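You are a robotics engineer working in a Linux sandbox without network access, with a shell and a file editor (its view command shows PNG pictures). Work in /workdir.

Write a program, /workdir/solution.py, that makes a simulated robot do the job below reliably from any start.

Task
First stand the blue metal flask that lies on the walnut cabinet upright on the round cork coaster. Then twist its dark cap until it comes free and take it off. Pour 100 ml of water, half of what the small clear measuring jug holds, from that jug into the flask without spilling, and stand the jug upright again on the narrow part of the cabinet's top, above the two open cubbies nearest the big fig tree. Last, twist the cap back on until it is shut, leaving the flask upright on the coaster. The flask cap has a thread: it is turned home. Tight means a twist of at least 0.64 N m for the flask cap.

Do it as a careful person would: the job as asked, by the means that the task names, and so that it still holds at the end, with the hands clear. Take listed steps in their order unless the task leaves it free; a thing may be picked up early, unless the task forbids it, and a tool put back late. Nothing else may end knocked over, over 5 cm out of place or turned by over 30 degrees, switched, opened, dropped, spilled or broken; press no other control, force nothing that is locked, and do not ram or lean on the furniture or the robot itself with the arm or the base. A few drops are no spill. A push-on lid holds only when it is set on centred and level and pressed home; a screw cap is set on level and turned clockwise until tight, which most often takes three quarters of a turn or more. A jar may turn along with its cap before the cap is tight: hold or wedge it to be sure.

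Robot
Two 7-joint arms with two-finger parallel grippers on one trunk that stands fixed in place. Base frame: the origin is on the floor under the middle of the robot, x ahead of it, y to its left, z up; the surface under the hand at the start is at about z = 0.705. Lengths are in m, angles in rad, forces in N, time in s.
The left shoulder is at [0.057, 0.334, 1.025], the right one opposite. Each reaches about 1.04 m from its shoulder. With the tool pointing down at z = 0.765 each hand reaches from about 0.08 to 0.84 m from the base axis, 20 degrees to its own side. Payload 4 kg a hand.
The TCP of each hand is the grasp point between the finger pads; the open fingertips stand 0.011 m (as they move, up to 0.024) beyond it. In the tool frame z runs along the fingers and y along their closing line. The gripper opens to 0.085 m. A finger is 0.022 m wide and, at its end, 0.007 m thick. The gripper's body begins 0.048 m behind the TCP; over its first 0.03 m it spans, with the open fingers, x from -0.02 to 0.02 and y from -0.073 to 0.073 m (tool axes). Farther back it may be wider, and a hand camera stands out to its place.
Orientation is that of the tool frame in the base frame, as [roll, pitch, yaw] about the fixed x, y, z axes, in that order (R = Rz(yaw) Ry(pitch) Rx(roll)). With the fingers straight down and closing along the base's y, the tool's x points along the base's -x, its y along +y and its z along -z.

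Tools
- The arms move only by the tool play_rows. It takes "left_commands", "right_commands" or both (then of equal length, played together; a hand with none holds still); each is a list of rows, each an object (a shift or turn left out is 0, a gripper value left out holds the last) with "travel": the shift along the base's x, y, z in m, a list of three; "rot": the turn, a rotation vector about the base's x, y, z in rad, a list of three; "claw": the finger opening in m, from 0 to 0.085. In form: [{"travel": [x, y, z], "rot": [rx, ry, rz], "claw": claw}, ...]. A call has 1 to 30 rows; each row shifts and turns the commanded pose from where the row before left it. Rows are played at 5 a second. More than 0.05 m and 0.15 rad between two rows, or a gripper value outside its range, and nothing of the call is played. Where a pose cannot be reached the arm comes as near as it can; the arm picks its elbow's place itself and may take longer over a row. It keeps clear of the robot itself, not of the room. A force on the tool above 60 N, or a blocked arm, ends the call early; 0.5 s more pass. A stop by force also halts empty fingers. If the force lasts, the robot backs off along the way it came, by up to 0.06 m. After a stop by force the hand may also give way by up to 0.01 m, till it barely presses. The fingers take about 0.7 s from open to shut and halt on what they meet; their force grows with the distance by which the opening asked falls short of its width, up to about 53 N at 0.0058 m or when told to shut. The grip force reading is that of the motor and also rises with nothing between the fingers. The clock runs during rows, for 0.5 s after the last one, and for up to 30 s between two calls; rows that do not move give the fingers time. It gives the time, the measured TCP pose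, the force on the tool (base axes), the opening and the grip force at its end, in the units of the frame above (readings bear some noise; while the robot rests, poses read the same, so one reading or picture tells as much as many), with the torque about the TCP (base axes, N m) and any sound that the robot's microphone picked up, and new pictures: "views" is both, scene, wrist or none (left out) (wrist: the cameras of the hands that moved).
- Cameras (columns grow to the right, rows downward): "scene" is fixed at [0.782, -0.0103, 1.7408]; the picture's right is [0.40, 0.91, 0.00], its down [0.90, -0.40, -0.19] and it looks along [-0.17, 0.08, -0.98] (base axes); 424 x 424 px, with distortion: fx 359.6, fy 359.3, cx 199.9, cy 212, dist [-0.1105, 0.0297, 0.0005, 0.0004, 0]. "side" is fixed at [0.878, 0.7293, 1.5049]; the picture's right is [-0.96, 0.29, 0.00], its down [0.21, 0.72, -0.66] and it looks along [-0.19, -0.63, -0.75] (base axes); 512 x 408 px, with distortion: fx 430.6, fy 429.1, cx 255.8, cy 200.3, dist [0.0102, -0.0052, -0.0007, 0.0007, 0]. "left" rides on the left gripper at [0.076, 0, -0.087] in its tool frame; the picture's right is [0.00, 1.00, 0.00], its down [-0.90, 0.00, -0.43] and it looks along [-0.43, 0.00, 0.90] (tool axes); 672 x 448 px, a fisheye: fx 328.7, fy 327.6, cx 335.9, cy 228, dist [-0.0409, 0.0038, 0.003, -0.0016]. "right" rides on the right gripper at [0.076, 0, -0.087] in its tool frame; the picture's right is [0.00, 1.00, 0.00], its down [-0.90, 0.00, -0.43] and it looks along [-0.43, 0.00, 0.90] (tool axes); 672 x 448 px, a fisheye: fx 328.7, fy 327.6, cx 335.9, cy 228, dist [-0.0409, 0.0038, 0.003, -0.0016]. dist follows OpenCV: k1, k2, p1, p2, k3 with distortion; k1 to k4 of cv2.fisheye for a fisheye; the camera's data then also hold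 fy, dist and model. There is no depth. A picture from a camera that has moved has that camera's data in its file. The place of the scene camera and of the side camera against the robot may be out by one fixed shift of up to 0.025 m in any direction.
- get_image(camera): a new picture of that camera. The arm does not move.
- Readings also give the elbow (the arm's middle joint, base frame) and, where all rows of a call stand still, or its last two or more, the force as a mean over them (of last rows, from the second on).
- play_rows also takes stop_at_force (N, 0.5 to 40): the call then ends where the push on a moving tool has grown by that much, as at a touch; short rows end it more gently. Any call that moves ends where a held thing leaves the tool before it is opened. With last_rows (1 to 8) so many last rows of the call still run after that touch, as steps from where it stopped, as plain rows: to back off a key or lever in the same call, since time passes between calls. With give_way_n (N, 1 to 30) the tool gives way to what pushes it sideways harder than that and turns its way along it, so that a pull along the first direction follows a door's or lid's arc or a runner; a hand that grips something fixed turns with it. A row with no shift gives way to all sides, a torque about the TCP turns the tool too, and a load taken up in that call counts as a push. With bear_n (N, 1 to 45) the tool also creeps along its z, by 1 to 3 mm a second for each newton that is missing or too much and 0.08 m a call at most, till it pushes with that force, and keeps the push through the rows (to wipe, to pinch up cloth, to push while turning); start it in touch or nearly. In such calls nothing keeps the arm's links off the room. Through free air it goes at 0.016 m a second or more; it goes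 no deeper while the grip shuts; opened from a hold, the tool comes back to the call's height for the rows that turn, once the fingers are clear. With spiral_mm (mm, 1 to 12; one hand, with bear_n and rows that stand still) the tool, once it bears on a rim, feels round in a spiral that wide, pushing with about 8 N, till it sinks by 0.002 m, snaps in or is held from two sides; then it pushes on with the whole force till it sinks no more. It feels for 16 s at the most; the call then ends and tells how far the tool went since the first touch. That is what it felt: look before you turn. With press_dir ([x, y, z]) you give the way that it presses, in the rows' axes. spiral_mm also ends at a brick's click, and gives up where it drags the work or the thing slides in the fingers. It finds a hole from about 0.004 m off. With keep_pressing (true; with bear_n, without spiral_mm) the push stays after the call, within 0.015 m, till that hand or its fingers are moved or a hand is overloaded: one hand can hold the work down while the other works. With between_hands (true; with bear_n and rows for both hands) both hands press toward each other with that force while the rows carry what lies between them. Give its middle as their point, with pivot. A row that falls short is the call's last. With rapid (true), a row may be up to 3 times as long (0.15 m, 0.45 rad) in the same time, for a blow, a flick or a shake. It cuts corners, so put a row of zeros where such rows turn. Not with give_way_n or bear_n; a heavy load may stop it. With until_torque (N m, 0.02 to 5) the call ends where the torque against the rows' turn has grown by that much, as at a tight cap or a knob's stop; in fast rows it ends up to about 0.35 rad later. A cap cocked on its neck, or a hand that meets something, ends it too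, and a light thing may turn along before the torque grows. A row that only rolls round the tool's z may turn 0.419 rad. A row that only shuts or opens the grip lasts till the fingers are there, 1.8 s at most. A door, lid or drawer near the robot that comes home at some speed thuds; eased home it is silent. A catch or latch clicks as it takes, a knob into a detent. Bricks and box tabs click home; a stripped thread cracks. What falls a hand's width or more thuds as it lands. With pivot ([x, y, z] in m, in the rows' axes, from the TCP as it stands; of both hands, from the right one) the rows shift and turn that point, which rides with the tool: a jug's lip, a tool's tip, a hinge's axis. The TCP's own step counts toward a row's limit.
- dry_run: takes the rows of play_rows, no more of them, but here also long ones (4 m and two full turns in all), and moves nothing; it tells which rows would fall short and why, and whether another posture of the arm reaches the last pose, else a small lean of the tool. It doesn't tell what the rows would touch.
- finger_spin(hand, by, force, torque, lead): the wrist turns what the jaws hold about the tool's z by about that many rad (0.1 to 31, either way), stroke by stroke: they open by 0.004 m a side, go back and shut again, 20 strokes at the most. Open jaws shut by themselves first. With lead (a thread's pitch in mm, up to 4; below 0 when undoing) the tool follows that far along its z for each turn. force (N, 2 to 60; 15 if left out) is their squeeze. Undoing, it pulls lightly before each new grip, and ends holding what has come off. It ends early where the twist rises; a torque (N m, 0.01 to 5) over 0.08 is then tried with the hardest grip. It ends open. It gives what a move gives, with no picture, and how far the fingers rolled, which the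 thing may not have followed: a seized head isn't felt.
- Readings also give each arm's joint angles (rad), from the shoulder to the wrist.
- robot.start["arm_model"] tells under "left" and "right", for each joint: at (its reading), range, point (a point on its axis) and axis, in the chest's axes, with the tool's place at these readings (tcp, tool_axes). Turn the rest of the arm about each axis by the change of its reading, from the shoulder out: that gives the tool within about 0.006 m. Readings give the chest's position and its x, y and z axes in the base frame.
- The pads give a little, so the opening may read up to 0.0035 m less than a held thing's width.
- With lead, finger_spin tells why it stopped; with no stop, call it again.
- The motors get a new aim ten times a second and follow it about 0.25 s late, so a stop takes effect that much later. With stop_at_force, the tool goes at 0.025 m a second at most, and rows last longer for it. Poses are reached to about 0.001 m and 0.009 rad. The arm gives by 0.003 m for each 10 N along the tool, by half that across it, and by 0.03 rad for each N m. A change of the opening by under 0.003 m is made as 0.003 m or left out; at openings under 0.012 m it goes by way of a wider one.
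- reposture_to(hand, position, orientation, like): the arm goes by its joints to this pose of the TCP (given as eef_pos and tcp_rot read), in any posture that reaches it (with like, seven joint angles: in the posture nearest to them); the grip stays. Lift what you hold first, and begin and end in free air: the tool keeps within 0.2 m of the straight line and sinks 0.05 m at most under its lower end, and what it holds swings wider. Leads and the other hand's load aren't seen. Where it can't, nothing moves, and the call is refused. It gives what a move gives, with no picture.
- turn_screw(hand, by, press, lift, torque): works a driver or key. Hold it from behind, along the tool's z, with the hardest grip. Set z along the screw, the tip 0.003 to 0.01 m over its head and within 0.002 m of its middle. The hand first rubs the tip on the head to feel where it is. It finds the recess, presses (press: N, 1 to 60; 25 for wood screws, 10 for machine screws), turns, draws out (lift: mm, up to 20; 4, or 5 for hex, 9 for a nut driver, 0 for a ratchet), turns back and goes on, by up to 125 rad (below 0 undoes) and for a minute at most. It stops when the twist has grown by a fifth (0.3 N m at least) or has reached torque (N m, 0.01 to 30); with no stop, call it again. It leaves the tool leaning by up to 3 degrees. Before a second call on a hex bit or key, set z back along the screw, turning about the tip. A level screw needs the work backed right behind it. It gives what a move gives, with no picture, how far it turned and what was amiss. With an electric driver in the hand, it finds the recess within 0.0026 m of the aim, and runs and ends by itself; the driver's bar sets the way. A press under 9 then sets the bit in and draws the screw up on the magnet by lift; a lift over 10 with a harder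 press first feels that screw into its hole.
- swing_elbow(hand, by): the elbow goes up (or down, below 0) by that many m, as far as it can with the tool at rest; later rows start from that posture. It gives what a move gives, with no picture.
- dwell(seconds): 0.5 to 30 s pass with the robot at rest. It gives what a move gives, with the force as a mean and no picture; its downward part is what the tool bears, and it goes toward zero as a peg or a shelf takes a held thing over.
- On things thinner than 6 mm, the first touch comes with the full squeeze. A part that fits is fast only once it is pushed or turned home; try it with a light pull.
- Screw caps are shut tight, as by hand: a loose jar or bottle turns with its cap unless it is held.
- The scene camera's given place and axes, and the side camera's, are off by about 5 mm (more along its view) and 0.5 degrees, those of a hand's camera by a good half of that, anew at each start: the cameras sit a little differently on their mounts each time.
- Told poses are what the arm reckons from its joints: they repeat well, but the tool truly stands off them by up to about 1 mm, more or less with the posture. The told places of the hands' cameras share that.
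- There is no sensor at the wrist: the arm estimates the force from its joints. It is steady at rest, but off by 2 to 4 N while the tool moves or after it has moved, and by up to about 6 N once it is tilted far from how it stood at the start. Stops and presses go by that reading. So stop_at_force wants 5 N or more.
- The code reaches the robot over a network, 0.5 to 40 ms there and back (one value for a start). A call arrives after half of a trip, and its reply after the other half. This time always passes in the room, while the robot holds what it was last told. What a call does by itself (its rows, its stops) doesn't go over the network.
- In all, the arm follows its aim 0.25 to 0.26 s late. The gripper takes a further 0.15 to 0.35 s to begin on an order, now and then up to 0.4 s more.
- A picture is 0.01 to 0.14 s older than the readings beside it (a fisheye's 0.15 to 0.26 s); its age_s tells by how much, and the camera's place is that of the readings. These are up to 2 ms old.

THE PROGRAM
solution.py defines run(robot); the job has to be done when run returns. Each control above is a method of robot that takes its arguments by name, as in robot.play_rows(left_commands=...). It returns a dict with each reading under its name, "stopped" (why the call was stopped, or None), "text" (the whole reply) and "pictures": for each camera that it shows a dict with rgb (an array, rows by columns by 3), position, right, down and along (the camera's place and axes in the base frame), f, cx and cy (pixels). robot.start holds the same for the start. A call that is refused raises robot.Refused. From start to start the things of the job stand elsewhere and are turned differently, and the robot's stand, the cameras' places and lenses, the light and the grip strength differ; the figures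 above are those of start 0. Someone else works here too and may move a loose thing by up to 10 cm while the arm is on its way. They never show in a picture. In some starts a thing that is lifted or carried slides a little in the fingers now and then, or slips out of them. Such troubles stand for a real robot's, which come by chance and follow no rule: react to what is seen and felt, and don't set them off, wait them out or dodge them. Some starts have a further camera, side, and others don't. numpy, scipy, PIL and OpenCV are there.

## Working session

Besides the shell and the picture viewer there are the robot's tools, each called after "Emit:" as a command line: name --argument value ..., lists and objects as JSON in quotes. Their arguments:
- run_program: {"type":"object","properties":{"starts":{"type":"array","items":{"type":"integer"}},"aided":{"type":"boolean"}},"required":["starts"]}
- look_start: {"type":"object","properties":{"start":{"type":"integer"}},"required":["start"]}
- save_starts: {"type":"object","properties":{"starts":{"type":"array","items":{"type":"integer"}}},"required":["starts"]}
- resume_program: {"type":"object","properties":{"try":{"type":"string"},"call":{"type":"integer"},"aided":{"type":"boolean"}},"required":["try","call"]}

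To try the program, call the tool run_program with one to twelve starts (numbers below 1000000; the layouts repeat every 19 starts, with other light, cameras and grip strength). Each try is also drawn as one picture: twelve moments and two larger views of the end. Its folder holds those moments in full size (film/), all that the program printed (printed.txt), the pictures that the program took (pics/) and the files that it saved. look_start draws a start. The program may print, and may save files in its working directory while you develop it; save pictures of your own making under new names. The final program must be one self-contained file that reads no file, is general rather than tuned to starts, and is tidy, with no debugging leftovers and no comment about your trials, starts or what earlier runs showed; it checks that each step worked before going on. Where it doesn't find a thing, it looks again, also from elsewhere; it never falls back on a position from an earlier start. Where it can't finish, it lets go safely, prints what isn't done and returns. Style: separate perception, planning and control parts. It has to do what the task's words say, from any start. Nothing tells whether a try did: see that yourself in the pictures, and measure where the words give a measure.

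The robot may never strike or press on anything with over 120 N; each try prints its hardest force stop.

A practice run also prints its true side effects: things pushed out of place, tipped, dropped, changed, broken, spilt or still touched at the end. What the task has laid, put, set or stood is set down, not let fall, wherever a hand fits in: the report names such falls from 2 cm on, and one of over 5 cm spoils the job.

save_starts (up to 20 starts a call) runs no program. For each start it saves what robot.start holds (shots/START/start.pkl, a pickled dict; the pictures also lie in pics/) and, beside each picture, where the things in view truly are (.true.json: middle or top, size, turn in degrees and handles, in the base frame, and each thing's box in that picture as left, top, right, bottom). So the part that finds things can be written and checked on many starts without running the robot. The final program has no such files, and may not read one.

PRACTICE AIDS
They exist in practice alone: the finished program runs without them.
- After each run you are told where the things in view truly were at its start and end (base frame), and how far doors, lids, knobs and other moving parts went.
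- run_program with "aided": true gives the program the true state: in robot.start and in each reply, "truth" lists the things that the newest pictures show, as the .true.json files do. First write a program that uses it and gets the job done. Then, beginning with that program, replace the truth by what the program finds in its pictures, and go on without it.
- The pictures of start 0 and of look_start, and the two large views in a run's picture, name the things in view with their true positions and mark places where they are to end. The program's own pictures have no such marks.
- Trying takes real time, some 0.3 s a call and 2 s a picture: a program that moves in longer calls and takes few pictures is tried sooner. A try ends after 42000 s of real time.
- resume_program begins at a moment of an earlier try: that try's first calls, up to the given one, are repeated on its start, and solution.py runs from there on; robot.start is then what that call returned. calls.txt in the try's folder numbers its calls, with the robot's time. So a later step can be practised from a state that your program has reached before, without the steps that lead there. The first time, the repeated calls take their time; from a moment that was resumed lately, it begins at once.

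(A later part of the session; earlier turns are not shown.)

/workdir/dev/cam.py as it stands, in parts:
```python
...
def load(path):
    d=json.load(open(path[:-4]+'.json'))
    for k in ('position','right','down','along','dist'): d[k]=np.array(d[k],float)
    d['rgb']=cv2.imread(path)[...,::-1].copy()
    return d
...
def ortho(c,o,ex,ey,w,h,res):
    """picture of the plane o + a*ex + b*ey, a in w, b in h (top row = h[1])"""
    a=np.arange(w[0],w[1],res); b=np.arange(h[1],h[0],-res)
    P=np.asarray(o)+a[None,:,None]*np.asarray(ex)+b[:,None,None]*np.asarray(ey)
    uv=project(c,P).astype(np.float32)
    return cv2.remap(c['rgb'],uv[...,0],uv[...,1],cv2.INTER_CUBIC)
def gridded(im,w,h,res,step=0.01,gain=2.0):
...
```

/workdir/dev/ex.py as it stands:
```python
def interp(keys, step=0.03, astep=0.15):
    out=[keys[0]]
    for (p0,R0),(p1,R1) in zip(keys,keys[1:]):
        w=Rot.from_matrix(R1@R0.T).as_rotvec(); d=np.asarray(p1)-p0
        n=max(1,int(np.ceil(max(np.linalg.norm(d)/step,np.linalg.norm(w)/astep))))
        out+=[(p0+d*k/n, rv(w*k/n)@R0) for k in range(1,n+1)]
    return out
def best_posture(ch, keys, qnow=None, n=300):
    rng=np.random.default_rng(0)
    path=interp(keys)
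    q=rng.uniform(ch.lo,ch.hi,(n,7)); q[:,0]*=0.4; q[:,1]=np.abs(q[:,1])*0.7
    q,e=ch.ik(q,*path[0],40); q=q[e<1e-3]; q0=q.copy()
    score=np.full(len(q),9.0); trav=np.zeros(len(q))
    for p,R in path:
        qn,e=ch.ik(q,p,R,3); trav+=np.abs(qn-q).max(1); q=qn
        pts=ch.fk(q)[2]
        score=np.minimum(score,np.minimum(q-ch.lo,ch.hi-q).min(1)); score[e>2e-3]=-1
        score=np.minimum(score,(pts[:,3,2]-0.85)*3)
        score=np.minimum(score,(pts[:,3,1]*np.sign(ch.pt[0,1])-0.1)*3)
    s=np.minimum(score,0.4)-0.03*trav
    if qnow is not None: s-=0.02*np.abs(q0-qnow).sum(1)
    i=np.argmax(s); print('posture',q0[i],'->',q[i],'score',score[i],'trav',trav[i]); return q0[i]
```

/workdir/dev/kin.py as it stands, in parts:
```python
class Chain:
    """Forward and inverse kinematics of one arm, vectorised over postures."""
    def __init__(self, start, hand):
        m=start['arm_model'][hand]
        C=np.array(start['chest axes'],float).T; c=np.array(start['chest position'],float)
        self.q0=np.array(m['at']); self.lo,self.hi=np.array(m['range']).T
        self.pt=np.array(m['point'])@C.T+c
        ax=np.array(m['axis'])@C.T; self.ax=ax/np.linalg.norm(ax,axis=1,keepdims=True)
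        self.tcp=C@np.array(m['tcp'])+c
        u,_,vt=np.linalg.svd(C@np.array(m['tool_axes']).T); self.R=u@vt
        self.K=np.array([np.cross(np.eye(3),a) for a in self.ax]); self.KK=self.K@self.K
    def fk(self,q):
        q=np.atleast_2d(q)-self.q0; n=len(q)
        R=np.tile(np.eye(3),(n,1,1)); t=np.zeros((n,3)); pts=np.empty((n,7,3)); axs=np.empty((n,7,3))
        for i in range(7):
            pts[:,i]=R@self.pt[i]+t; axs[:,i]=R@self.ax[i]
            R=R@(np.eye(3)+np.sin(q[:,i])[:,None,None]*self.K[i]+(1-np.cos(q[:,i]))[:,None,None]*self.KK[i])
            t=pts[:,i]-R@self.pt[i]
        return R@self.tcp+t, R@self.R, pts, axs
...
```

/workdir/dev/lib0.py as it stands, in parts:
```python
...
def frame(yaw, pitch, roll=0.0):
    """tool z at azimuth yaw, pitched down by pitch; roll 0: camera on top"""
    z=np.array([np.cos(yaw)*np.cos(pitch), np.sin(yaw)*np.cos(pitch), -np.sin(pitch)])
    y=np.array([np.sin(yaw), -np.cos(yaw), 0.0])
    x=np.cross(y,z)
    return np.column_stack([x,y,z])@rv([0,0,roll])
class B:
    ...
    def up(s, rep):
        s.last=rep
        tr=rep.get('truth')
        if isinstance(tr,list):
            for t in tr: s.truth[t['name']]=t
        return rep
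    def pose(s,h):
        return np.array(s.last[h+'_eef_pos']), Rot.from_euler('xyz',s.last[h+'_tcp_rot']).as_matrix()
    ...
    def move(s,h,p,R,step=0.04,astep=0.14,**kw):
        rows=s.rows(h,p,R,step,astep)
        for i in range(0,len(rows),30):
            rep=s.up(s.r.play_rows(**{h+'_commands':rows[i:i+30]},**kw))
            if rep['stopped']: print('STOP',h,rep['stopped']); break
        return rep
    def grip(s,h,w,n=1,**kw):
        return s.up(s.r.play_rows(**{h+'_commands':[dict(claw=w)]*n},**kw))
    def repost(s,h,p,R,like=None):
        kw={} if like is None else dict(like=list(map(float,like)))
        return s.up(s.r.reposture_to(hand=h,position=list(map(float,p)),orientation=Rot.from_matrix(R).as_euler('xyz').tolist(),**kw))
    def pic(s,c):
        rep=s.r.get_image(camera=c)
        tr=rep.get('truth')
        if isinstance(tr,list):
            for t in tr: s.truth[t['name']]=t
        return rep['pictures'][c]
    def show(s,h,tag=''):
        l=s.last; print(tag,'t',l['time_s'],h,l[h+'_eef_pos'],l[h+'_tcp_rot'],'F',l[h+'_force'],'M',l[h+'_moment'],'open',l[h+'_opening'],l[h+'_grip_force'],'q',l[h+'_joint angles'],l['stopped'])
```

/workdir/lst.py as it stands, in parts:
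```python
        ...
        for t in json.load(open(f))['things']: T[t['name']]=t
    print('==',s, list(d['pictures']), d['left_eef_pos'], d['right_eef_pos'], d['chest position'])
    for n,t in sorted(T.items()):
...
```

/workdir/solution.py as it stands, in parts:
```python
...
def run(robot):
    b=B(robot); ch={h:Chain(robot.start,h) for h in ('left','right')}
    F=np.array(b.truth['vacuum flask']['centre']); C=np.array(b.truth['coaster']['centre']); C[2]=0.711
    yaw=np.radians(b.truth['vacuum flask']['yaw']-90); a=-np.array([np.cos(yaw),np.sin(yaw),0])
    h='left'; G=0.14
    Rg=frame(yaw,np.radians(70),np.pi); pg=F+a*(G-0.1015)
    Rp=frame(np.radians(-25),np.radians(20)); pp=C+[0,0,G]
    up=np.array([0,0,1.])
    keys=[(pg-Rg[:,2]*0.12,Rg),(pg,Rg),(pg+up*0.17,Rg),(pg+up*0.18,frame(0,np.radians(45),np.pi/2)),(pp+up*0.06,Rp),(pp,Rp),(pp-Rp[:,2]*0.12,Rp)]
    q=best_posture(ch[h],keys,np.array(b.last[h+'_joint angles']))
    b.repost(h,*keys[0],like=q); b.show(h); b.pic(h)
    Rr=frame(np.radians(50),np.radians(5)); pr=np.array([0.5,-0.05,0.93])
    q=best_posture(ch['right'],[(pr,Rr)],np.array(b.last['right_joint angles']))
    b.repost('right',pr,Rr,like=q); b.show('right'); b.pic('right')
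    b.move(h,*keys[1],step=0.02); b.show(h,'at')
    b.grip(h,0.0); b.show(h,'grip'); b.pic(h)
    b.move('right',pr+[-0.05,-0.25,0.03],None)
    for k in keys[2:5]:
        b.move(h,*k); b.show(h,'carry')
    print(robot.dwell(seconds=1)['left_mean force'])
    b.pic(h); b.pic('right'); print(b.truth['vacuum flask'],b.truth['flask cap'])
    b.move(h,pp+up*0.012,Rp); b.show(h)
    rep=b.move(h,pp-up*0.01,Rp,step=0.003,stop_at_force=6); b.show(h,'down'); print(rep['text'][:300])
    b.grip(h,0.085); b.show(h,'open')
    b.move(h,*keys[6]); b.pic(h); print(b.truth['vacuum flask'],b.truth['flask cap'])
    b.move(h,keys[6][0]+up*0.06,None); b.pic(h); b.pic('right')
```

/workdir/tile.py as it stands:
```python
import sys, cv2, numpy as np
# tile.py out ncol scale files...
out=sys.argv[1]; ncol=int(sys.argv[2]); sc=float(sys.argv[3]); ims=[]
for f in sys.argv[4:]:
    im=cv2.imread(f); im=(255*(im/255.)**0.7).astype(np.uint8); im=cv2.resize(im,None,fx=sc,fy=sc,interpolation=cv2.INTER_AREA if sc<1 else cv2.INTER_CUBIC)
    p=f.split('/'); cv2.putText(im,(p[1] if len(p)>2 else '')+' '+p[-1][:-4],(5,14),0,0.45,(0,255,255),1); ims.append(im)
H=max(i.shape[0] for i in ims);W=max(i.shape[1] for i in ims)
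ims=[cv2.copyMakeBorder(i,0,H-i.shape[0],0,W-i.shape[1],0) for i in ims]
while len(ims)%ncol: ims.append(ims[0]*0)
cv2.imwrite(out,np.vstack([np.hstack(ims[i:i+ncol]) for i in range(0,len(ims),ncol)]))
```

View /workdir/v/a.png

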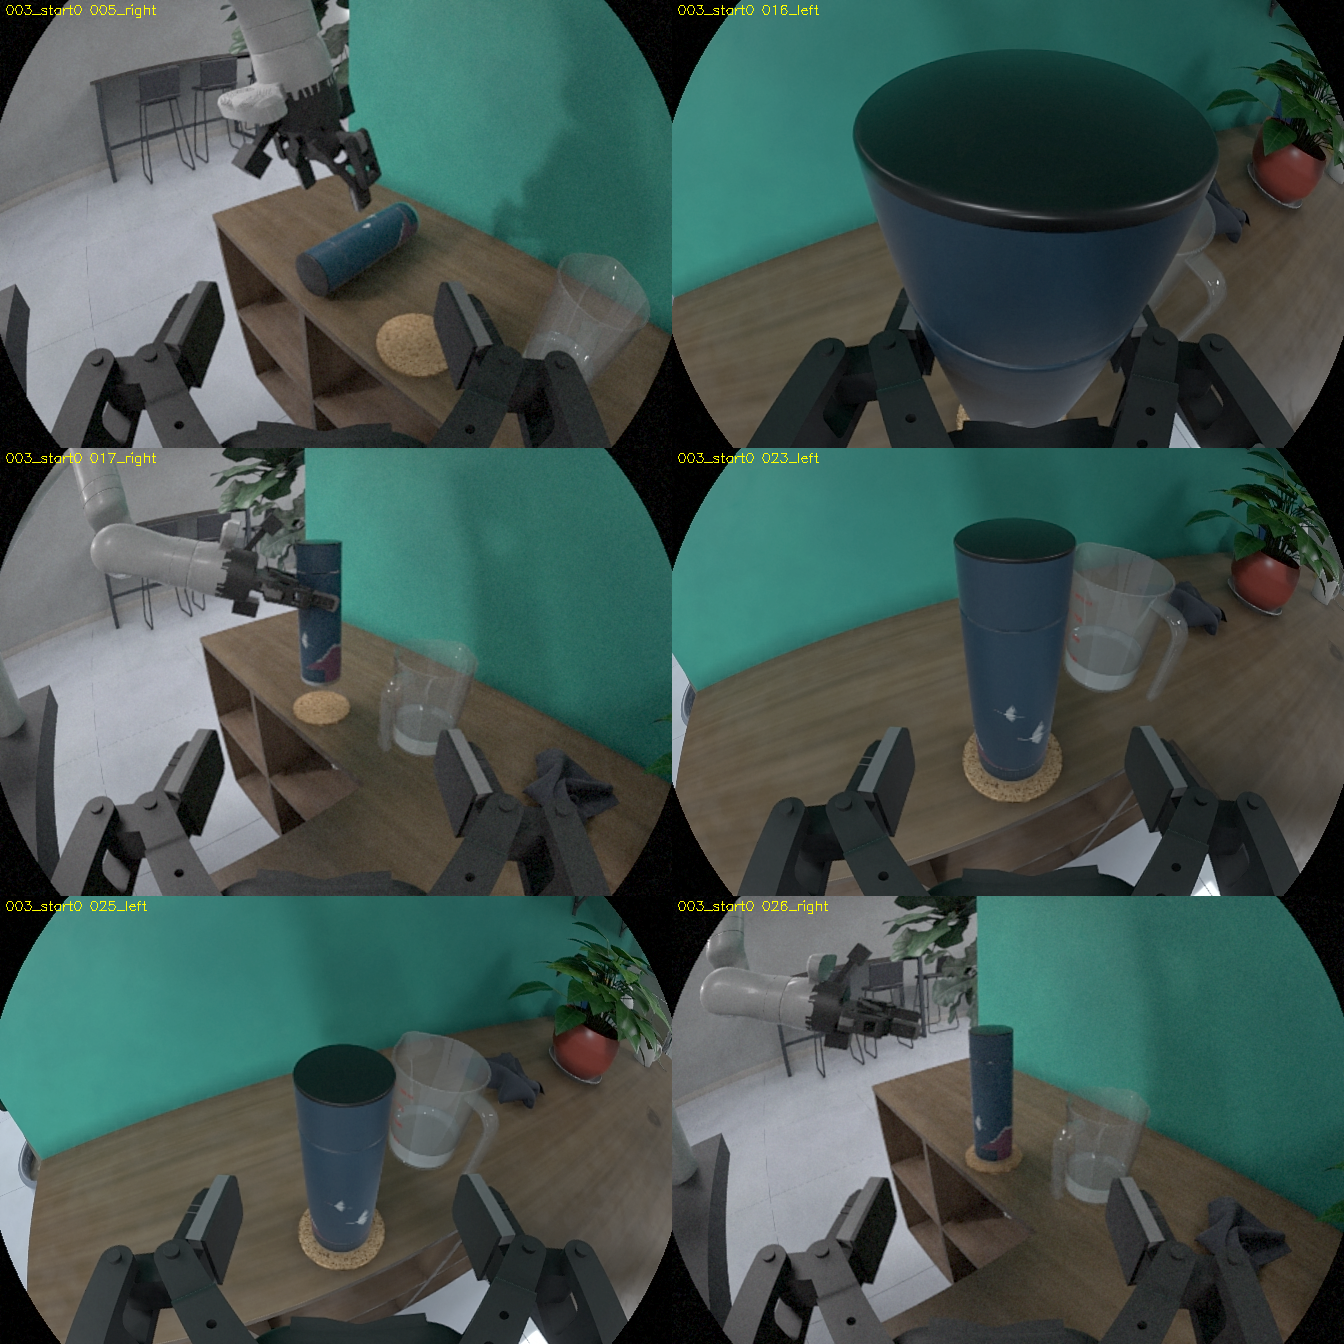

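```bash
cd /workdir; cat > /tmp/a.py <<'E'
import sys; sys.path.insert(0,'/workdir/dev')
from cam import *
exec(open('/workdir/dev/lib0.py').read())
d='/workdir/runs/003_start0/pics/'
R=frame(np.radians(-25),np.radians(20)); p=np.array([0.683,0.012,0.851])-R[:,2]*0.12+[0,0,0.06]
c=load(d+'026_right.png'); w=(-0.36,0.04);h=(-0.08,0.12); res=0.0004
a=gridded(ortho(c,p,R[:,2],R[:,0],w,h,res),w,h,res,0.02)
print((c['position']-p)@R)
cv2.imwrite('/workdir/v/a.png',a)
E
python3 /tmp/a.py; cat runs/003_start0/calls.txt | tail -4
cat > dev/e3.py <<'E'
def run(robot):
    b=B(robot); st=pickle.load(open('/workdir/shots/0/start.pkl','rb')) if 'arm_model' not in robot.start else robot.start
    ch={h:Chain(st,h) for h in ('left','right')}
    C=np.array([0.683,0.012,0.711]); up=np.array([0,0,1.]); D=np.radians
    Rr=frame(D(15),D(10)); pr=C+up*0.055
    keys=[(pr-Rr[:,2]*0.15+up*0.05,Rr),(pr-Rr[:,2]*0.1,Rr),(pr,Rr)]
    q=best_posture(ch['right'],keys,np.array(b.last['right_joint angles']))
    b.repost('right',*keys[0],like=q)
    b.move('right',*keys[1]); b.move('right',*keys[2],step=0.02); b.grip('right',0); b.show('right','hold')
    h='left'; pc=C+up*0.203; P=D(30)
    A0,A1=D(-75),D(-5)
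    keys=[(pc-frame(A0,P)[:,2]*0.1,frame(A0,P))]+[(pc,frame(a,P)) for a in np.linspace(A0,A1,8)]
    q=best_posture(ch[h],keys,np.array(b.last['left_joint angles']))
    b.repost(h,*keys[0],like=q)
    b.move(h,*keys[1],step=0.02); b.show(h,'at'); b.pic(h)
    for k in range(7):
        b.grip(h,0.0); b.show(h,'grip'); b.show('right')
        n=8 if k==0 else 2
        for a in np.linspace(A0,A1,n+1)[1:]:
            rep=b.move(h,pc*[1,1,0]+up*b.pose(h)[0][2],frame(a,P),astep=0.1); l=b.last
            print('   %.0f'%np.degrees(a),l['left_eef_pos'],'F',l['left_force'],'M',l['left_moment'],'| F',l['right_force'],'M',l['right_moment'],[k for k in l if 'sound' in k and print(l[k])])
        b.pic(h); print(b.truth['vacuum flask'],b.truth['flask cap'])
        p=b.pose(h)[0]
        rep=b.move(h,p+up*0.006,None,step=0.002); b.show(h,'pull')
        if b.last['left_force'][2]>-6: 
            b.move(h,p+up*0.05,None,step=0.005,stop_at_force=10); b.show(h,'lift'); b.pic(h); b.pic('right'); print(b.truth['vacuum flask'],b.truth['flask cap']); break
        b.move(h,p,None)
        b.grip(h,0.085); b.move(h,pc,frame(A0,P))
E
cat dev/lib0.py dev/kin.py dev/ex.py dev/e3.py > solution.py
```

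```text
[ 0.0908  0.4585 -0.0181]
19 33.2 s get_image
20 34.3 s play_rows
21 34.3 s get_image
22 34.4 s get_image
```

View /workdir/v/a.png

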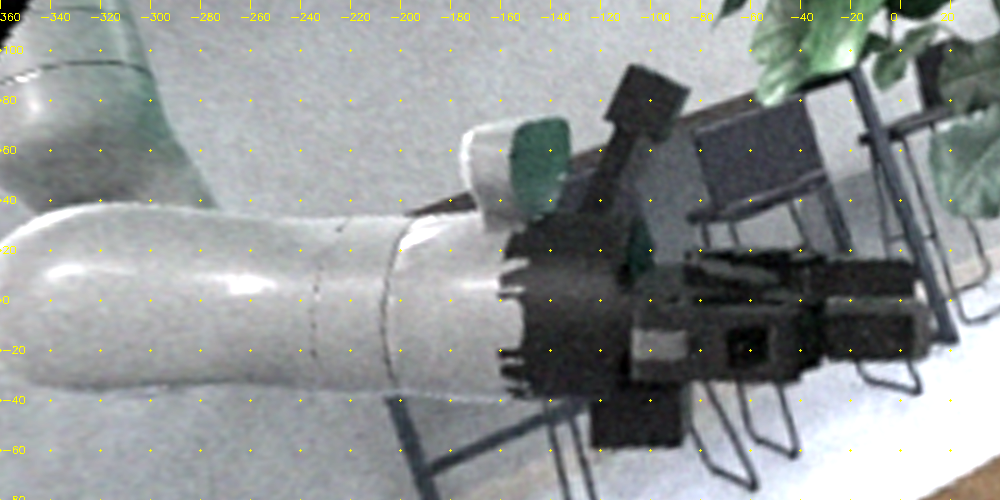

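Emit:
resume_program --try "003_start0" --call 22 --aided true

```text
start 0: the program ran to its end; ended at 66 s after 21 calls; force stops 0; side effects: flask is still touched; picture: runs/004_start0/film.png
truly, at the start (base frame, m): vacuum flask middle [0.763, 0.182, 0.738], turned 96.0 degrees; coaster middle [0.683, 0.012, 0.708], turned -175.0 degrees; measuring jug middle [0.743, -0.153, 0.777], turned 179.0 degrees; narrow walnut top top [0.81, 0.168, 0.705], turned -90.0 degrees; flask cap middle [0.664, 0.172, 0.738], turned 96.0 degrees
truly, at the end (base frame, m): vacuum flask middle [0.708, 0.006, 0.817], turned -102.0 degrees; coaster middle [0.683, 0.011, 0.708], turned -175.0 degrees; measuring jug middle [0.743, -0.153, 0.777], turned 179.0 degrees; narrow walnut top top [0.81, 0.168, 0.705], turned -90.0 degrees; flask cap middle [0.737, 0.008, 0.912], turned -102.0 degrees; dark cloth middle [0.804, -0.403, 0.721], its own corners [[0.783, -0.383, 0.706], [0.733, -0.44, 0.721], [0.861, -0.51, 0.706], [0.863, -0.363, 0.706]], 37% lying open
ft hand): the held thing left the tool; the commanded pose is now the measured one
 t 54.7 right [0.69, 0.0052, 0.7674] [-2.824, -1.379, -0.067] F [-4.4, 0.0, 1.7] M [0.56, 0.59, -0.49] open 0.0648 51.9 q [0.408, 1.351, -0.34, 1.777, -0.274, -1.445, 0.271] stopped in row 1 (left hand): the held thing left the tool; the commanded pose is now the measured one
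STOP left stopped in row 2 (left hand): the held thing left the tool; the commanded pose is now the measured one
   -66 [0.6815, 0.0121, 0.9197] F [-0.2, 0.6, 2.3] M [-0.27, 0.29, 0.05] | F [-5.8, 0.5, 1.6] M [-0.13, 0.33, -0.28] []
STOP left stopped in row 2 (left hand): the held thing left the tool; the commanded pose is now the measured one
   -58 [0.6821, 0.0118, 0.9198] F [-1.6, 1.3, 1.8] M [-0.24, 0.39, -0.1] | F [-3.4, 1.3, 2.4] M [-0.13, 0.57, -0.12] []
   -49 [0.6825, 0.012, 0.9206] F [-1.9, 1.6, 3.6] M [-0.16, 0.21, -0.28] | F [-2.9, 1.7, 2.0] M [-0.21, 0.6, -0.14] []
   -40 [0.6826, 0.0119, 0.9199] F [-2.8, 1.8, 3.1] M [-0.28, 0.31, -0.14] | F [-1.8, 1.8, 1.7] M [-0.12, 0.59, -0.12] []
   -31 [0.6834, 0.0115, 0.9209] F [-2.6, 1.5, 3.2] M [-0.32, 0.12, -0.26] | F [-1.1, 2.6, 1.8] M [-0.29, 0.65, -0.12] []
   -22 [0.6826, 0.0116, 0.9206] F [-2.7, -1.1, 2.3] M [-0.31, 0.08, -0.11] | F [-1.9, 3.1, 2.1] M [-0.28, 0.74, -0.06] []
   -14 [0.6827, 0.0122, 0.9211] F [-1.9, -2.7, 2.6] M [-0.26, 0.29, -0.03] | F [-1.0, 5.0, 3.2] M [-0.6, 0.82, -0.13] []
   -5 [0.6825, 0.0107, 0.9213] F [-3.8, -2.9, 1.2] M [-0.28, -0.09, -0.19] | F [-2.1, 5.2, 2.8] M [-0.62, 0.72, -0.07] []
{'name': 'vacuum flask', 'centre': [0.708, 0.009, 0.817], 'size': [0.066, 0.066, 0.203], 'yaw': -103.0, 'tilt': 17, 'foot_top_z': [0.708, 0.926]} {'name': 'flask cap', 'centre': [0.737, 0.011, 0.912], 'size': [0.066, 0.066, 0.041], 'yaw': -103.0, 'tilt': 17, 'foot_top_z': [0.88, 0.944]}
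pull t 63.7 left [0.6845, 0.0128, 0.9258] [-3.14, -1.042, -0.08] F [-2.9, 2.3, -0.1] M [-0.18, -0.06, -0.22] open 0.0331 34.9 q [0.162, 0.951, -0.881, 1.766, -0.979, -1.121, 1.028] None
lift t 66.3 left [0.6825, 0.0103, 0.9725] [3.14, -1.042, -0.078] F [-0.5, 1.9, -0.8] M [-0.27, -0.04, -0.21] open 0.0331 35.6 q [0.145, 0.867, -0.923, 1.738, -1.086, -1.091, 1.127] None
{'name': 'vacuum flask', 'centre': [0.708, 0.006, 0.817], 'size': [0.066, 0.066, 0.203], 'yaw': -102.0, 'tilt': 17, 'foot_top_z': [0.708, 0.926]} {'name': 'flask cap', 'centre': [0.737, 0.008, 0.912], 'size': [0.066, 0.066, 0.041], 'yaw': -102.0, 'tilt': 17, 'foot_top_z': [0.88, 0.944]}
```

```bash
cd /workdir; head -12 runs/004_start0/printed.txt | cut -c1-330; ls runs/004_start0/pics/*.png | tail -5; python3 tile.py v/a.png 2 0.8 $(ls runs/004_start0/pics/*.png | tail -4)
```

```text
posture [ 0.4927  1.2553 -0.4789  2.2769 -0.4518 -1.8997  0.2653] -> [ 0.4174  1.3643 -0.3542  1.7772 -0.2761 -1.4711  0.3418] score 0.13962934383268424 trav 0.5145142058843066
hold t 45.8 right [0.6835, 0.0121, 0.7657] [-3.112, -1.393, 0.232] F [-5.0, 0.9, 0.3] M [-0.21, 0.13, 0.03] open 0.0648 51.9 q [0.436, 1.356, -0.328, 1.777, -0.291, -1.459, 0.312] None
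posture [-0.5798  1.0723 -1.0786  1.4871 -0.2082  0.5947  1.487 ] -> [ 0.1355  1.0099 -0.9371  1.7798 -0.9226 -1.1786  1.0332] score 0.5701893844892072 trav 1.8396222592594813
at t 53.0 left [0.692, 0.0215, 0.9323] [-3.063, -1.05, -1.349] F [0.1, 14.6, 28.5] M [0.09, -0.65, 0.32] open 0.0835 0.1 q [-0.401, 1.145, -1.042, 1.422, -0.178, 0.435, 1.461] None
grip t 54.7 left [0.6809, 0.0152, 0.9214] [3.122, -1.054, -1.295] F [-3.4, 5.4, 5.6] M [-0.27, 0.01, 0.05] open 0.0382 7.5 q [-0.394, 1.171, -1.042, 1.412, -0.182, 0.476, 1.454] stopped in row 1 (left hand): the held thing left the tool; the commanded pose is now the measured one
 t 54.7 right [0.69, 0.0052, 0.7674] [-2.824, -1.379, -0.067] F [-4.4, 0.0, 1.7] M [0.56, 0.59, -0.49] open 0.0648 51.9 q [0.408, 1.351, -0.34, 1.777, -0.274, -1.445, 0.271] stopped in row 1 (left hand): the held thing left the tool; the commanded pose is now the measured one
STOP left stopped in row 2 (left hand): the held thing left the tool; the commanded pose is now the measured one
   -66 [0.6815, 0.0121, 0.9197] F [-0.2, 0.6, 2.3] M [-0.27, 0.29, 0.05] | F [-5.8, 0.5, 1.6] M [-0.13, 0.33, -0.28] []
STOP left stopped in row 2 (left hand): the held thing left the tool; the commanded pose is now the measured one
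   -58 [0.6821, 0.0118, 0.9198] F [-1.6, 1.3, 1.8] M [-0.24, 0.39, -0.1] | F [-3.4, 1.3, 2.4] M [-0.13, 0.57, -0.12] []
   -49 [0.6825, 0.012, 0.9206] F [-1.9, 1.6, 3.6] M [-0.16, 0.21, -0.28] | F [-2.9, 1.7, 2.0] M [-0.21, 0.6, -0.14] []
   -40 [0.6826, 0.0119, 0.9199] F [-2.8, 1.8, 3.1] M [-0.28, 0.31, -0.14] | F [-1.8, 1.8, 1.7] M [-0.12, 0.59, -0.12] []
runs/004_start0/pics/027_right.png
runs/004_start0/pics/036_left.png
runs/004_start0/pics/048_left.png
runs/004_start0/pics/051_left.png
runs/004_start0/pics/052_right.png
```

View /workdir/v/a.png

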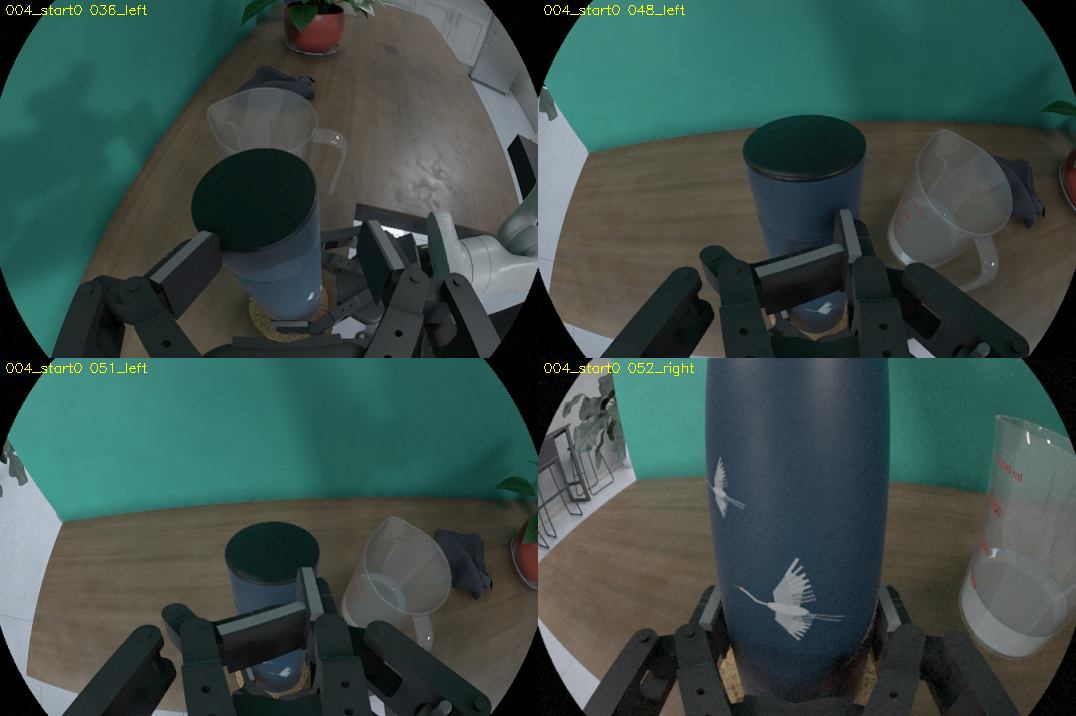

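```bash
cd /workdir; sed -n 22,34p runs/004_start0/calls.txt; ls runs/004_start0/film; cat runs/004_start0/pics/036_left.json
```

```text
22 34.4 s get_image
23 41.3 s reposture_to
24 42.2 s play_rows
25 44.0 s play_rows
26 45.8 s play_rows
27 51.5 s reposture_to
28 53.0 s play_rows
29 53.0 s get_image
30 54.7 s play_rows
31 56.1 s play_rows
32 56.9 s play_rows
33 57.8 s play_rows
34 58.7 s play_rows
00_0s.png
01_13s.png
02_19s.png
03_19s.png
04_26s.png
05_32s.png
06_41s.png
07_51s.png
08_57s.png
09_57s.png
10_62s.png
11_66s.png
{"position": [0.678, 0.0569, 1.0408], "right": [-0.9577, -0.2853, -0.0384], "down": [-0.2135, 0.7932, -0.5703], "along": [0.1932, -0.538, -0.8205], "f": 328.7, "cx": 335.9, "cy": 228.0, "fy": 327.6, "dist": [-0.0409, 0.0038, 0.003, -0.0016], "model": "fisheye", "age_s": 0.197}
```

View /workdir/runs/004_start0/film.png

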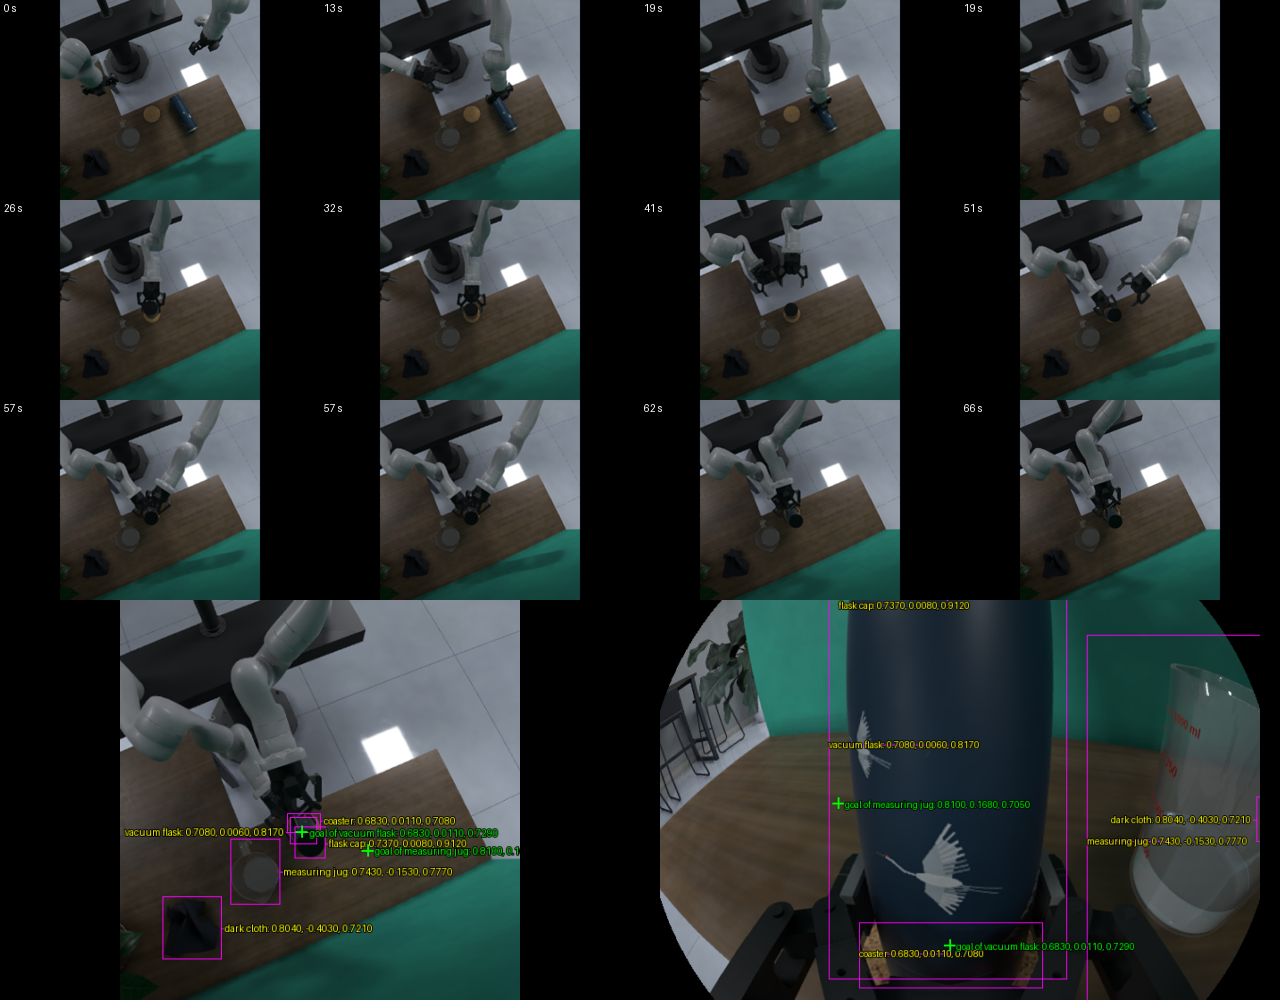

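```bash
cd /workdir; cat >> dev/ex.py <<'E'
def tr(b,tag='',names=('vacuum flask','flask cap')):
    print('  T',tag,*['%s %s y%s t%s;'%(n[-5:],b.truth[n]['centre'],b.truth[n]['yaw'],b.truth[n]['tilt']) for n in names if n in b.truth])
def chains(robot):
    st=robot.start
    return {h:Chain(st,h) for h in ('left','right')}
UP=np.array([0,0,1.]); D=np.radians
E
cat > dev/e3.py <<'E'
def run(robot):
    b=B(robot); ch=chains(robot)
    C=np.array([0.683,0.012,0.711]); up=UP
    Rr=frame(D(15),D(10)); pr=C+up*0.055
    keys=[(pr-Rr[:,2]*0.15+up*0.05,Rr),(pr-Rr[:,2]*0.1,Rr),(pr,Rr)]
    q=best_posture(ch['right'],keys,np.array(b.last['right_joint angles']))
    b.repost('right',*keys[0],like=q); tr(b)
    b.move('right',*keys[1]); tr(b); b.show('right')
    b.move('right',*keys[2],step=0.02); tr(b);  b.show('right'); b.pic('right'); tr(b)
    for w in (0.075,0.069,0.065,0.062,0.058,0):
        b.grip('right',w); b.show('right','hold'); tr(b)
    b.pic('right'); b.pic('left'); tr(b)
    for k in range(4): b.up(robot.dwell(seconds=2)); b.show('right'); tr(b)
E
cat dev/lib0.py dev/kin.py dev/ex.py dev/e3.py > solution.py
```

```text
(no output)
```

Emit:
resume_program --try "003_start0" --call 22 --aided true

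```text
start 0: the program ran to its end; ended at 60 s after 16 calls; force stops 0; side effects: flask is still touched; picture: runs/005_start0/film.png
truly, at the start (base frame, m): vacuum flask middle [0.763, 0.182, 0.738], turned 96.0 degrees; coaster middle [0.683, 0.012, 0.708], turned -175.0 degrees; measuring jug middle [0.743, -0.153, 0.777], turned 179.0 degrees; narrow walnut top top [0.81, 0.168, 0.705], turned -90.0 degrees; flask cap middle [0.664, 0.172, 0.738], turned 96.0 degrees
truly, at the end (base frame, m): vacuum flask middle [0.684, 0.012, 0.813], turned -106.0 degrees; coaster middle [0.683, 0.012, 0.708], turned -175.0 degrees; measuring jug middle [0.743, -0.153, 0.777], turned 179.0 degrees; narrow walnut top top [0.81, 0.168, 0.705], turned -90.0 degrees; flask cap middle [0.684, 0.012, 0.912], turned -106.0 degrees; dark cloth middle [0.804, -0.403, 0.721], its own corners [[0.783, -0.383, 0.706], [0.733, -0.44, 0.721], [0.861, -0.51, 0.706], [0.863, -0.363, 0.706]], 37% lying open
old t 46.0 right [0.6825, 0.011, 0.7659] [-3.133, -1.396, 0.258] F [-4.6, 2.1, 0.2] M [-0.29, 0.06, -0.22] open 0.0691 0.0 q [0.436, 1.356, -0.321, 1.784, -0.283, -1.463, 0.307] None
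  T  flask [0.683, 0.012, 0.812] y-106.0 t0; k cap [0.683, 0.012, 0.912] y-106.0 t0;
hold t 47.2 right [0.6824, 0.0112, 0.7668] [-3.131, -1.396, 0.257] F [-5.1, 2.4, 0.6] M [-0.15, 0.14, -0.22] open 0.0652 0.1 q [0.436, 1.353, -0.321, 1.785, -0.283, -1.463, 0.307] None
  T  flask [0.684, 0.012, 0.812] y-106.0 t0; k cap [0.684, 0.012, 0.912] y-106.0 t0;
hold t 48.5 right [0.6822, 0.0111, 0.7661] [-3.127, -1.396, 0.253] F [-5.0, 2.1, 0.6] M [-0.22, 0.11, -0.21] open 0.0648 19.8 q [0.436, 1.354, -0.321, 1.784, -0.283, -1.463, 0.307] None
  T  flask [0.684, 0.012, 0.813] y-106.0 t0; k cap [0.684, 0.012, 0.912] y-106.0 t0;
hold t 49.6 right [0.6821, 0.0111, 0.7661] [-3.127, -1.396, 0.253] F [-5.5, 1.3, 1.5] M [-0.16, 0.1, -0.22] open 0.0648 50.2 q [0.436, 1.354, -0.321, 1.784, -0.283, -1.464, 0.307] None
  T  flask [0.684, 0.012, 0.812] y-106.0 t0; k cap [0.684, 0.012, 0.912] y-106.0 t0;
hold t 50.3 right [0.6821, 0.0111, 0.7662] [-3.127, -1.396, 0.253] F [-5.1, 1.6, 1.0] M [-0.2, 0.09, -0.21] open 0.0648 50.3 q [0.436, 1.354, -0.321, 1.784, -0.283, -1.464, 0.307] None
  T  flask [0.684, 0.012, 0.813] y-106.0 t0; k cap [0.684, 0.012, 0.912] y-106.0 t0;
  T  flask [0.684, 0.012, 0.813] y-106.0 t0; k cap [0.684, 0.012, 0.912] y-106.0 t0;
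 t 52.9 right [0.682, 0.0111, 0.7661] [-3.127, -1.396, 0.253] F [-5.2, 1.7, 1.5] M [-0.25, 0.22, -0.22] open 0.0648 50.3 q [0.436, 1.354, -0.321, 1.784, -0.283, -1.464, 0.307] None
  T  flask [0.684, 0.012, 0.812] y-106.0 t0; k cap [0.684, 0.012, 0.912] y-106.0 t0;
 t 55.4 right [0.6821, 0.0111, 0.7662] [-3.127, -1.396, 0.253] F [-5.5, 1.8, 0.7] M [-0.17, 0.09, -0.19] open 0.0648 50.5 q [0.436, 1.354, -0.321, 1.784, -0.283, -1.464, 0.307] None
  T  flask [0.684, 0.012, 0.813] y-106.0 t0; k cap [0.684, 0.012, 0.912] y-106.0 t0;
 t 57.9 right [0.6821, 0.0111, 0.7661] [-3.127, -1.396, 0.253] F [-5.6, 1.7, 0.8] M [-0.26, 0.15, -0.22] open 0.0648 50.3 q [0.436, 1.354, -0.321, 1.784, -0.283, -1.464, 0.307] None
  T  flask [0.684, 0.012, 0.813] y-106.0 t0; k cap [0.684, 0.012, 0.912] y-106.0 t0;
 t 60.5 right [0.682, 0.0111, 0.7661] [-3.129, -1.396, 0.255] F [-5.2, 1.6, 1.0] M [-0.16, 0.24, -0.19] open 0.0648 50.2 q [0.436, 1.354, -0.321, 1.784, -0.283, -1.464, 0.307] None
  T  flask [0.684, 0.012, 0.813] y-106.0 t0; k cap [0.684, 0.012, 0.912] y-106.0 t0;
```

```bash
cd /workdir; cut -c1-170 runs/005_start0/printed.txt
```

```text
posture [ 0.4927  1.2553 -0.4789  2.2769 -0.4518 -1.8997  0.2653] -> [ 0.4174  1.3643 -0.3542  1.7772 -0.2761 -1.4711  0.3418] score 0.13962934383268424 trav 0.5145142058
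  T  flask [0.683, 0.012, 0.812] y-106.0 t0; k cap [0.683, 0.012, 0.912] y-106.0 t0;
  T  flask [0.683, 0.012, 0.812] y-106.0 t0; k cap [0.683, 0.012, 0.912] y-106.0 t0;
 t 42.2 right [0.5884, -0.0131, 0.7833] [3.119, -1.401, 0.281] F [-2.3, 0.6, -1.5] M [-0.03, 0.03, 0.0] open 0.0853 0.0 q [0.494, 1.356, -0.367, 2.068, -0.363, -1.772, 0.
  T  flask [0.683, 0.012, 0.812] y-106.0 t0; k cap [0.683, 0.012, 0.912] y-106.0 t0;
 t 43.7 right [0.6825, 0.0113, 0.7658] [-3.133, -1.396, 0.258] F [-4.9, 2.1, 0.1] M [-0.28, 0.06, -0.28] open 0.0853 0.1 q [0.436, 1.356, -0.321, 1.782, -0.283, -1.463, 0
  T  flask [0.683, 0.012, 0.812] y-106.0 t0; k cap [0.683, 0.012, 0.912] y-106.0 t0;
hold t 44.9 right [0.6825, 0.0111, 0.7659] [-3.133, -1.396, 0.258] F [-4.6, 2.1, 0.2] M [-0.29, 0.06, -0.24] open 0.0752 0.0 q [0.436, 1.356, -0.321, 1.784, -0.283, -1.46
  T  flask [0.683, 0.012, 0.812] y-106.0 t0; k cap [0.683, 0.012, 0.912] y-106.0 t0;
hold t 46.0 right [0.6825, 0.011, 0.7659] [-3.133, -1.396, 0.258] F [-4.6, 2.1, 0.2] M [-0.29, 0.06, -0.22] open 0.0691 0.0 q [0.436, 1.356, -0.321, 1.784, -0.283, -1.463
  T  flask [0.683, 0.012, 0.812] y-106.0 t0; k cap [0.683, 0.012, 0.912] y-106.0 t0;
hold t 47.2 right [0.6824, 0.0112, 0.7668] [-3.131, -1.396, 0.257] F [-5.1, 2.4, 0.6] M [-0.15, 0.14, -0.22] open 0.0652 0.1 q [0.436, 1.353, -0.321, 1.785, -0.283, -1.46
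  T  flask [0.684, 0.012, 0.812] y-106.0 t0; k cap [0.684, 0.012, 0.912] y-106.0 t0;
hold t 48.5 right [0.6822, 0.0111, 0.7661] [-3.127, -1.396, 0.253] F [-5.0, 2.1, 0.6] M [-0.22, 0.11, -0.21] open 0.0648 19.8 q [0.436, 1.354, -0.321, 1.784, -0.283, -1.4
  T  flask [0.684, 0.012, 0.813] y-106.0 t0; k cap [0.684, 0.012, 0.912] y-106.0 t0;
hold t 49.6 right [0.6821, 0.0111, 0.7661] [-3.127, -1.396, 0.253] F [-5.5, 1.3, 1.5] M [-0.16, 0.1, -0.22] open 0.0648 50.2 q [0.436, 1.354, -0.321, 1.784, -0.283, -1.46
  T  flask [0.684, 0.012, 0.812] y-106.0 t0; k cap [0.684, 0.012, 0.912] y-106.0 t0;
hold t 50.3 right [0.6821, 0.0111, 0.7662] [-3.127, -1.396, 0.253] F [-5.1, 1.6, 1.0] M [-0.2, 0.09, -0.21] open 0.0648 50.3 q [0.436, 1.354, -0.321, 1.784, -0.283, -1.46
  T  flask [0.684, 0.012, 0.813] y-106.0 t0; k cap [0.684, 0.012, 0.912] y-106.0 t0;
  T  flask [0.684, 0.012, 0.813] y-106.0 t0; k cap [0.684, 0.012, 0.912] y-106.0 t0;
 t 52.9 right [0.682, 0.0111, 0.7661] [-3.127, -1.396, 0.253] F [-5.2, 1.7, 1.5] M [-0.25, 0.22, -0.22] open 0.0648 50.3 q [0.436, 1.354, -0.321, 1.784, -0.283, -1.464, 0
  T  flask [0.684, 0.012, 0.812] y-106.0 t0; k cap [0.684, 0.012, 0.912] y-106.0 t0;
 t 55.4 right [0.6821, 0.0111, 0.7662] [-3.127, -1.396, 0.253] F [-5.5, 1.8, 0.7] M [-0.17, 0.09, -0.19] open 0.0648 50.5 q [0.436, 1.354, -0.321, 1.784, -0.283, -1.464, 
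  T  flask [0.684, 0.012, 0.813] y-106.0 t0; k cap [0.684, 0.012, 0.912] y-106.0 t0;
 t 57.9 right [0.6821, 0.0111, 0.7661] [-3.127, -1.396, 0.253] F [-5.6, 1.7, 0.8] M [-0.26, 0.15, -0.22] open 0.0648 50.3 q [0.436, 1.354, -0.321, 1.784, -0.283, -1.464, 
  T  flask [0.684, 0.012, 0.813] y-106.0 t0; k cap [0.684, 0.012, 0.912] y-106.0 t0;
 t 60.5 right [0.682, 0.0111, 0.7661] [-3.129, -1.396, 0.255] F [-5.2, 1.6, 1.0] M [-0.16, 0.24, -0.19] open 0.0648 50.2 q [0.436, 1.354, -0.321, 1.784, -0.283, -1.464, 0
  T  flask [0.684, 0.012, 0.813] y-106.0 t0; k cap [0.684, 0.012, 0.912] y-106.0 t0;
```

```bash
cd /workdir; cat > dev/e3.py <<'E'
def run(robot):
    b=B(robot); ch=chains(robot)
    C=np.array([0.683,0.012,0.711]); up=UP
    h='left'; pc=C+up*0.203; P=D(30)
    A0,A1=D(-75),D(-5)
    keys=[(pc-frame(A0,P)[:,2]*0.1,frame(A0,P))]+[(pc,frame(a,P)) for a in np.linspace(A0,A1,8)]
    q0=np.array(b.last['left_joint angles'])
    q=best_posture(ch[h],keys,q0)
    print(q0, ch[h].fk(q0+np.linspace(0,1,9)[:,None]*(q-q0))[0])
    b.move(h,b.pose(h)[0]+up*0.08,None)
    b.repost(h,keys[0][0]+up*0.08,keys[0][1],like=q); tr(b); b.show(h)
    b.move(h,*keys[0]); tr(b)
    b.move(h,*keys[1],step=0.01); b.show(h,'at'); tr(b); b.pic(h)
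    for k in range(7):
        b.grip(h,0.068); b.grip(h,0.0); b.show(h,'grip'); b.show('right'); tr(b)
        n=8 if k==0 else 2
        for a in np.linspace(A0,A1,n+1)[1:]:
            rep=b.move(h,pc*[1,1,0]+up*b.pose(h)[0][2],frame(a,P),astep=0.1); l=b.last
            print('   %.0f'%np.degrees(a),l['left_eef_pos'],'F',l['left_force'],'M',l['left_moment'],'| F',l['right_force'],'M',l['right_moment'],[k for k in l if 'sound' in k and print(l[k])]); tr(b)
        p=b.pose(h)[0]
        rep=b.move(h,p+up*0.004,None,step=0.002); b.show(h,'pull'); tr(b)
        if b.last['left_force'][2]>-6: 
            b.move(h,p+up*0.05,None,step=0.005,stop_at_force=10); b.show(h,'lift'); b.pic(h); b.pic('right'); tr(b); break
        b.move(h,p,None)
        b.grip(h,0.085); b.move(h,pc,frame(A0,P))
E
cat dev/lib0.py dev/kin.py dev/ex.py dev/e3.py > solution.py
```

```text
(no output)
```

Emit:
resume_program --try "005_start0" --call 32 --aided true

```text
start 0: the program ran to its end; ended at 73 s after 19 calls; force stops 0; side effects: flask is still touched; flask/cap is still touched; picture: runs/006_start0/film.png
truly, at the start (base frame, m): vacuum flask middle [0.763, 0.182, 0.738], turned 96.0 degrees; coaster middle [0.683, 0.012, 0.708], turned -175.0 degrees; measuring jug middle [0.743, -0.153, 0.777], turned 179.0 degrees; narrow walnut top top [0.81, 0.168, 0.705], turned -90.0 degrees; flask cap middle [0.664, 0.172, 0.738], turned 96.0 degrees
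truly, at the end (base frame, m): vacuum flask middle [0.685, 0.014, 0.821], turned -101.0 degrees; coaster middle [0.684, 0.012, 0.708], turned -175.0 degrees; measuring jug middle [0.743, -0.153, 0.777], turned 179.0 degrees; narrow walnut top top [0.81, 0.168, 0.705], turned -90.0 degrees; flask cap middle [0.686, 0.013, 0.921], turned -36.0 degrees; dark cloth middle [0.804, -0.403, 0.721], its own corners [[0.783, -0.383, 0.706], [0.733, -0.44, 0.721], [0.861, -0.51, 0.706], [0.863, -0.363, 0.706]], 37% lying open
06.0 t0;
   -66 [0.6811, 0.0122, 0.9148] F [-0.7, 2.1, 2.9] M [0.1, -0.01, -1.34] | F [-5.8, 0.3, 1.3] M [-0.21, 0.41, 0.76] []
  T  flask [0.681, 0.011, 0.813] y-100.0 t0; k cap [0.682, 0.011, 0.912] y-99.0 t0;
   -58 [0.6829, 0.0119, 0.9152] F [-2.7, 2.4, 3.6] M [0.04, 0.53, -1.01] | F [-2.9, 1.4, 1.3] M [-0.21, 0.16, 0.51] []
  T  flask [0.683, 0.011, 0.813] y-100.0 t1; k cap [0.684, 0.011, 0.912] y-88.0 t1;
   -49 [0.683, 0.012, 0.9153] F [-2.6, 2.2, 3.8] M [-0.45, 0.6, -0.57] | F [-3.6, 1.6, 0.9] M [0.07, 0.0, 0.14] []
  T  flask [0.683, 0.011, 0.813] y-101.0 t1; k cap [0.684, 0.011, 0.913] y-79.0 t1;
   -40 [0.6832, 0.0122, 0.9154] F [-3.0, 0.8, 3.1] M [-0.18, 0.57, -0.09] | F [-2.3, 2.2, 1.6] M [-0.1, 0.27, -0.15] []
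  T  flask [0.683, 0.011, 0.813] y-101.0 t0; k cap [0.684, 0.011, 0.913] y-71.0 t0;
   -31 [0.6827, 0.0117, 0.9154] F [-6.0, 2.8, 5.3] M [-0.34, 0.77, 0.05] | F [-1.5, 2.0, 1.4] M [-0.06, 0.22, -0.11] []
  T  flask [0.683, 0.011, 0.813] y-101.0 t0; k cap [0.684, 0.011, 0.913] y-63.0 t0;
   -22 [0.6829, 0.0112, 0.9156] F [-3.8, 1.4, 2.6] M [-0.84, 0.67, -0.33] | F [-2.6, 1.2, 2.6] M [-0.07, 0.25, -0.03] []
  T  flask [0.683, 0.011, 0.813] y-101.0 t0; k cap [0.684, 0.011, 0.913] y-54.0 t0;
   -14 [0.6825, 0.0116, 0.9157] F [-4.6, -0.2, 2.9] M [-0.58, 0.63, 0.12] | F [-1.5, 2.2, 0.9] M [0.09, -0.04, -0.01] []
  T  flask [0.683, 0.011, 0.813] y-101.0 t0; k cap [0.684, 0.011, 0.913] y-45.0 t0;
   -5 [0.6832, 0.012, 0.9157] F [-4.6, -0.5, 2.2] M [-0.29, 0.31, -0.02] | F [-2.1, 3.0, 0.9] M [0.0, 0.38, -0.07] []
  T  flask [0.683, 0.012, 0.813] y-101.0 t1; k cap [0.684, 0.012, 0.913] y-36.0 t1;
pull t 71.9 left [0.6839, 0.0123, 0.9159] [3.14, -1.047, -0.086] F [-3.9, 0.0, -1.0] M [-0.65, 0.55, -0.01] open 0.0655 51.8 q [0.131, 1.011, -0.946, 1.777, -0.925, -1.18, 1.042] None
  T  flask [0.683, 0.012, 0.813] y-101.0 t1; k cap [0.685, 0.012, 0.913] y-36.0 t1;
STOP left stopped in row 4 (left hand): the force on the tool changed by as much as was asked; the commanded pose now lies on the row's line, as far along as the tool got
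lift t 73.3 left [0.6848, 0.0134, 0.9236] [-3.131, -1.054, -0.096] F [-1.6, 0.7, -6.1] M [-0.41, -0.01, -0.02] open 0.0655 51.7 q [0.134, 0.99, -0.937, 1.777, -0.937, -1.171, 1.047] stopped in row 4 (left hand): the force on the tool changed by as much as was asked; the commanded pose now lies on the row's line, as far along as the tool got
  T  flask [0.685, 0.014, 0.821] y-101.0 t1; k cap [0.686, 0.013, 0.921] y-36.0 t1;
```

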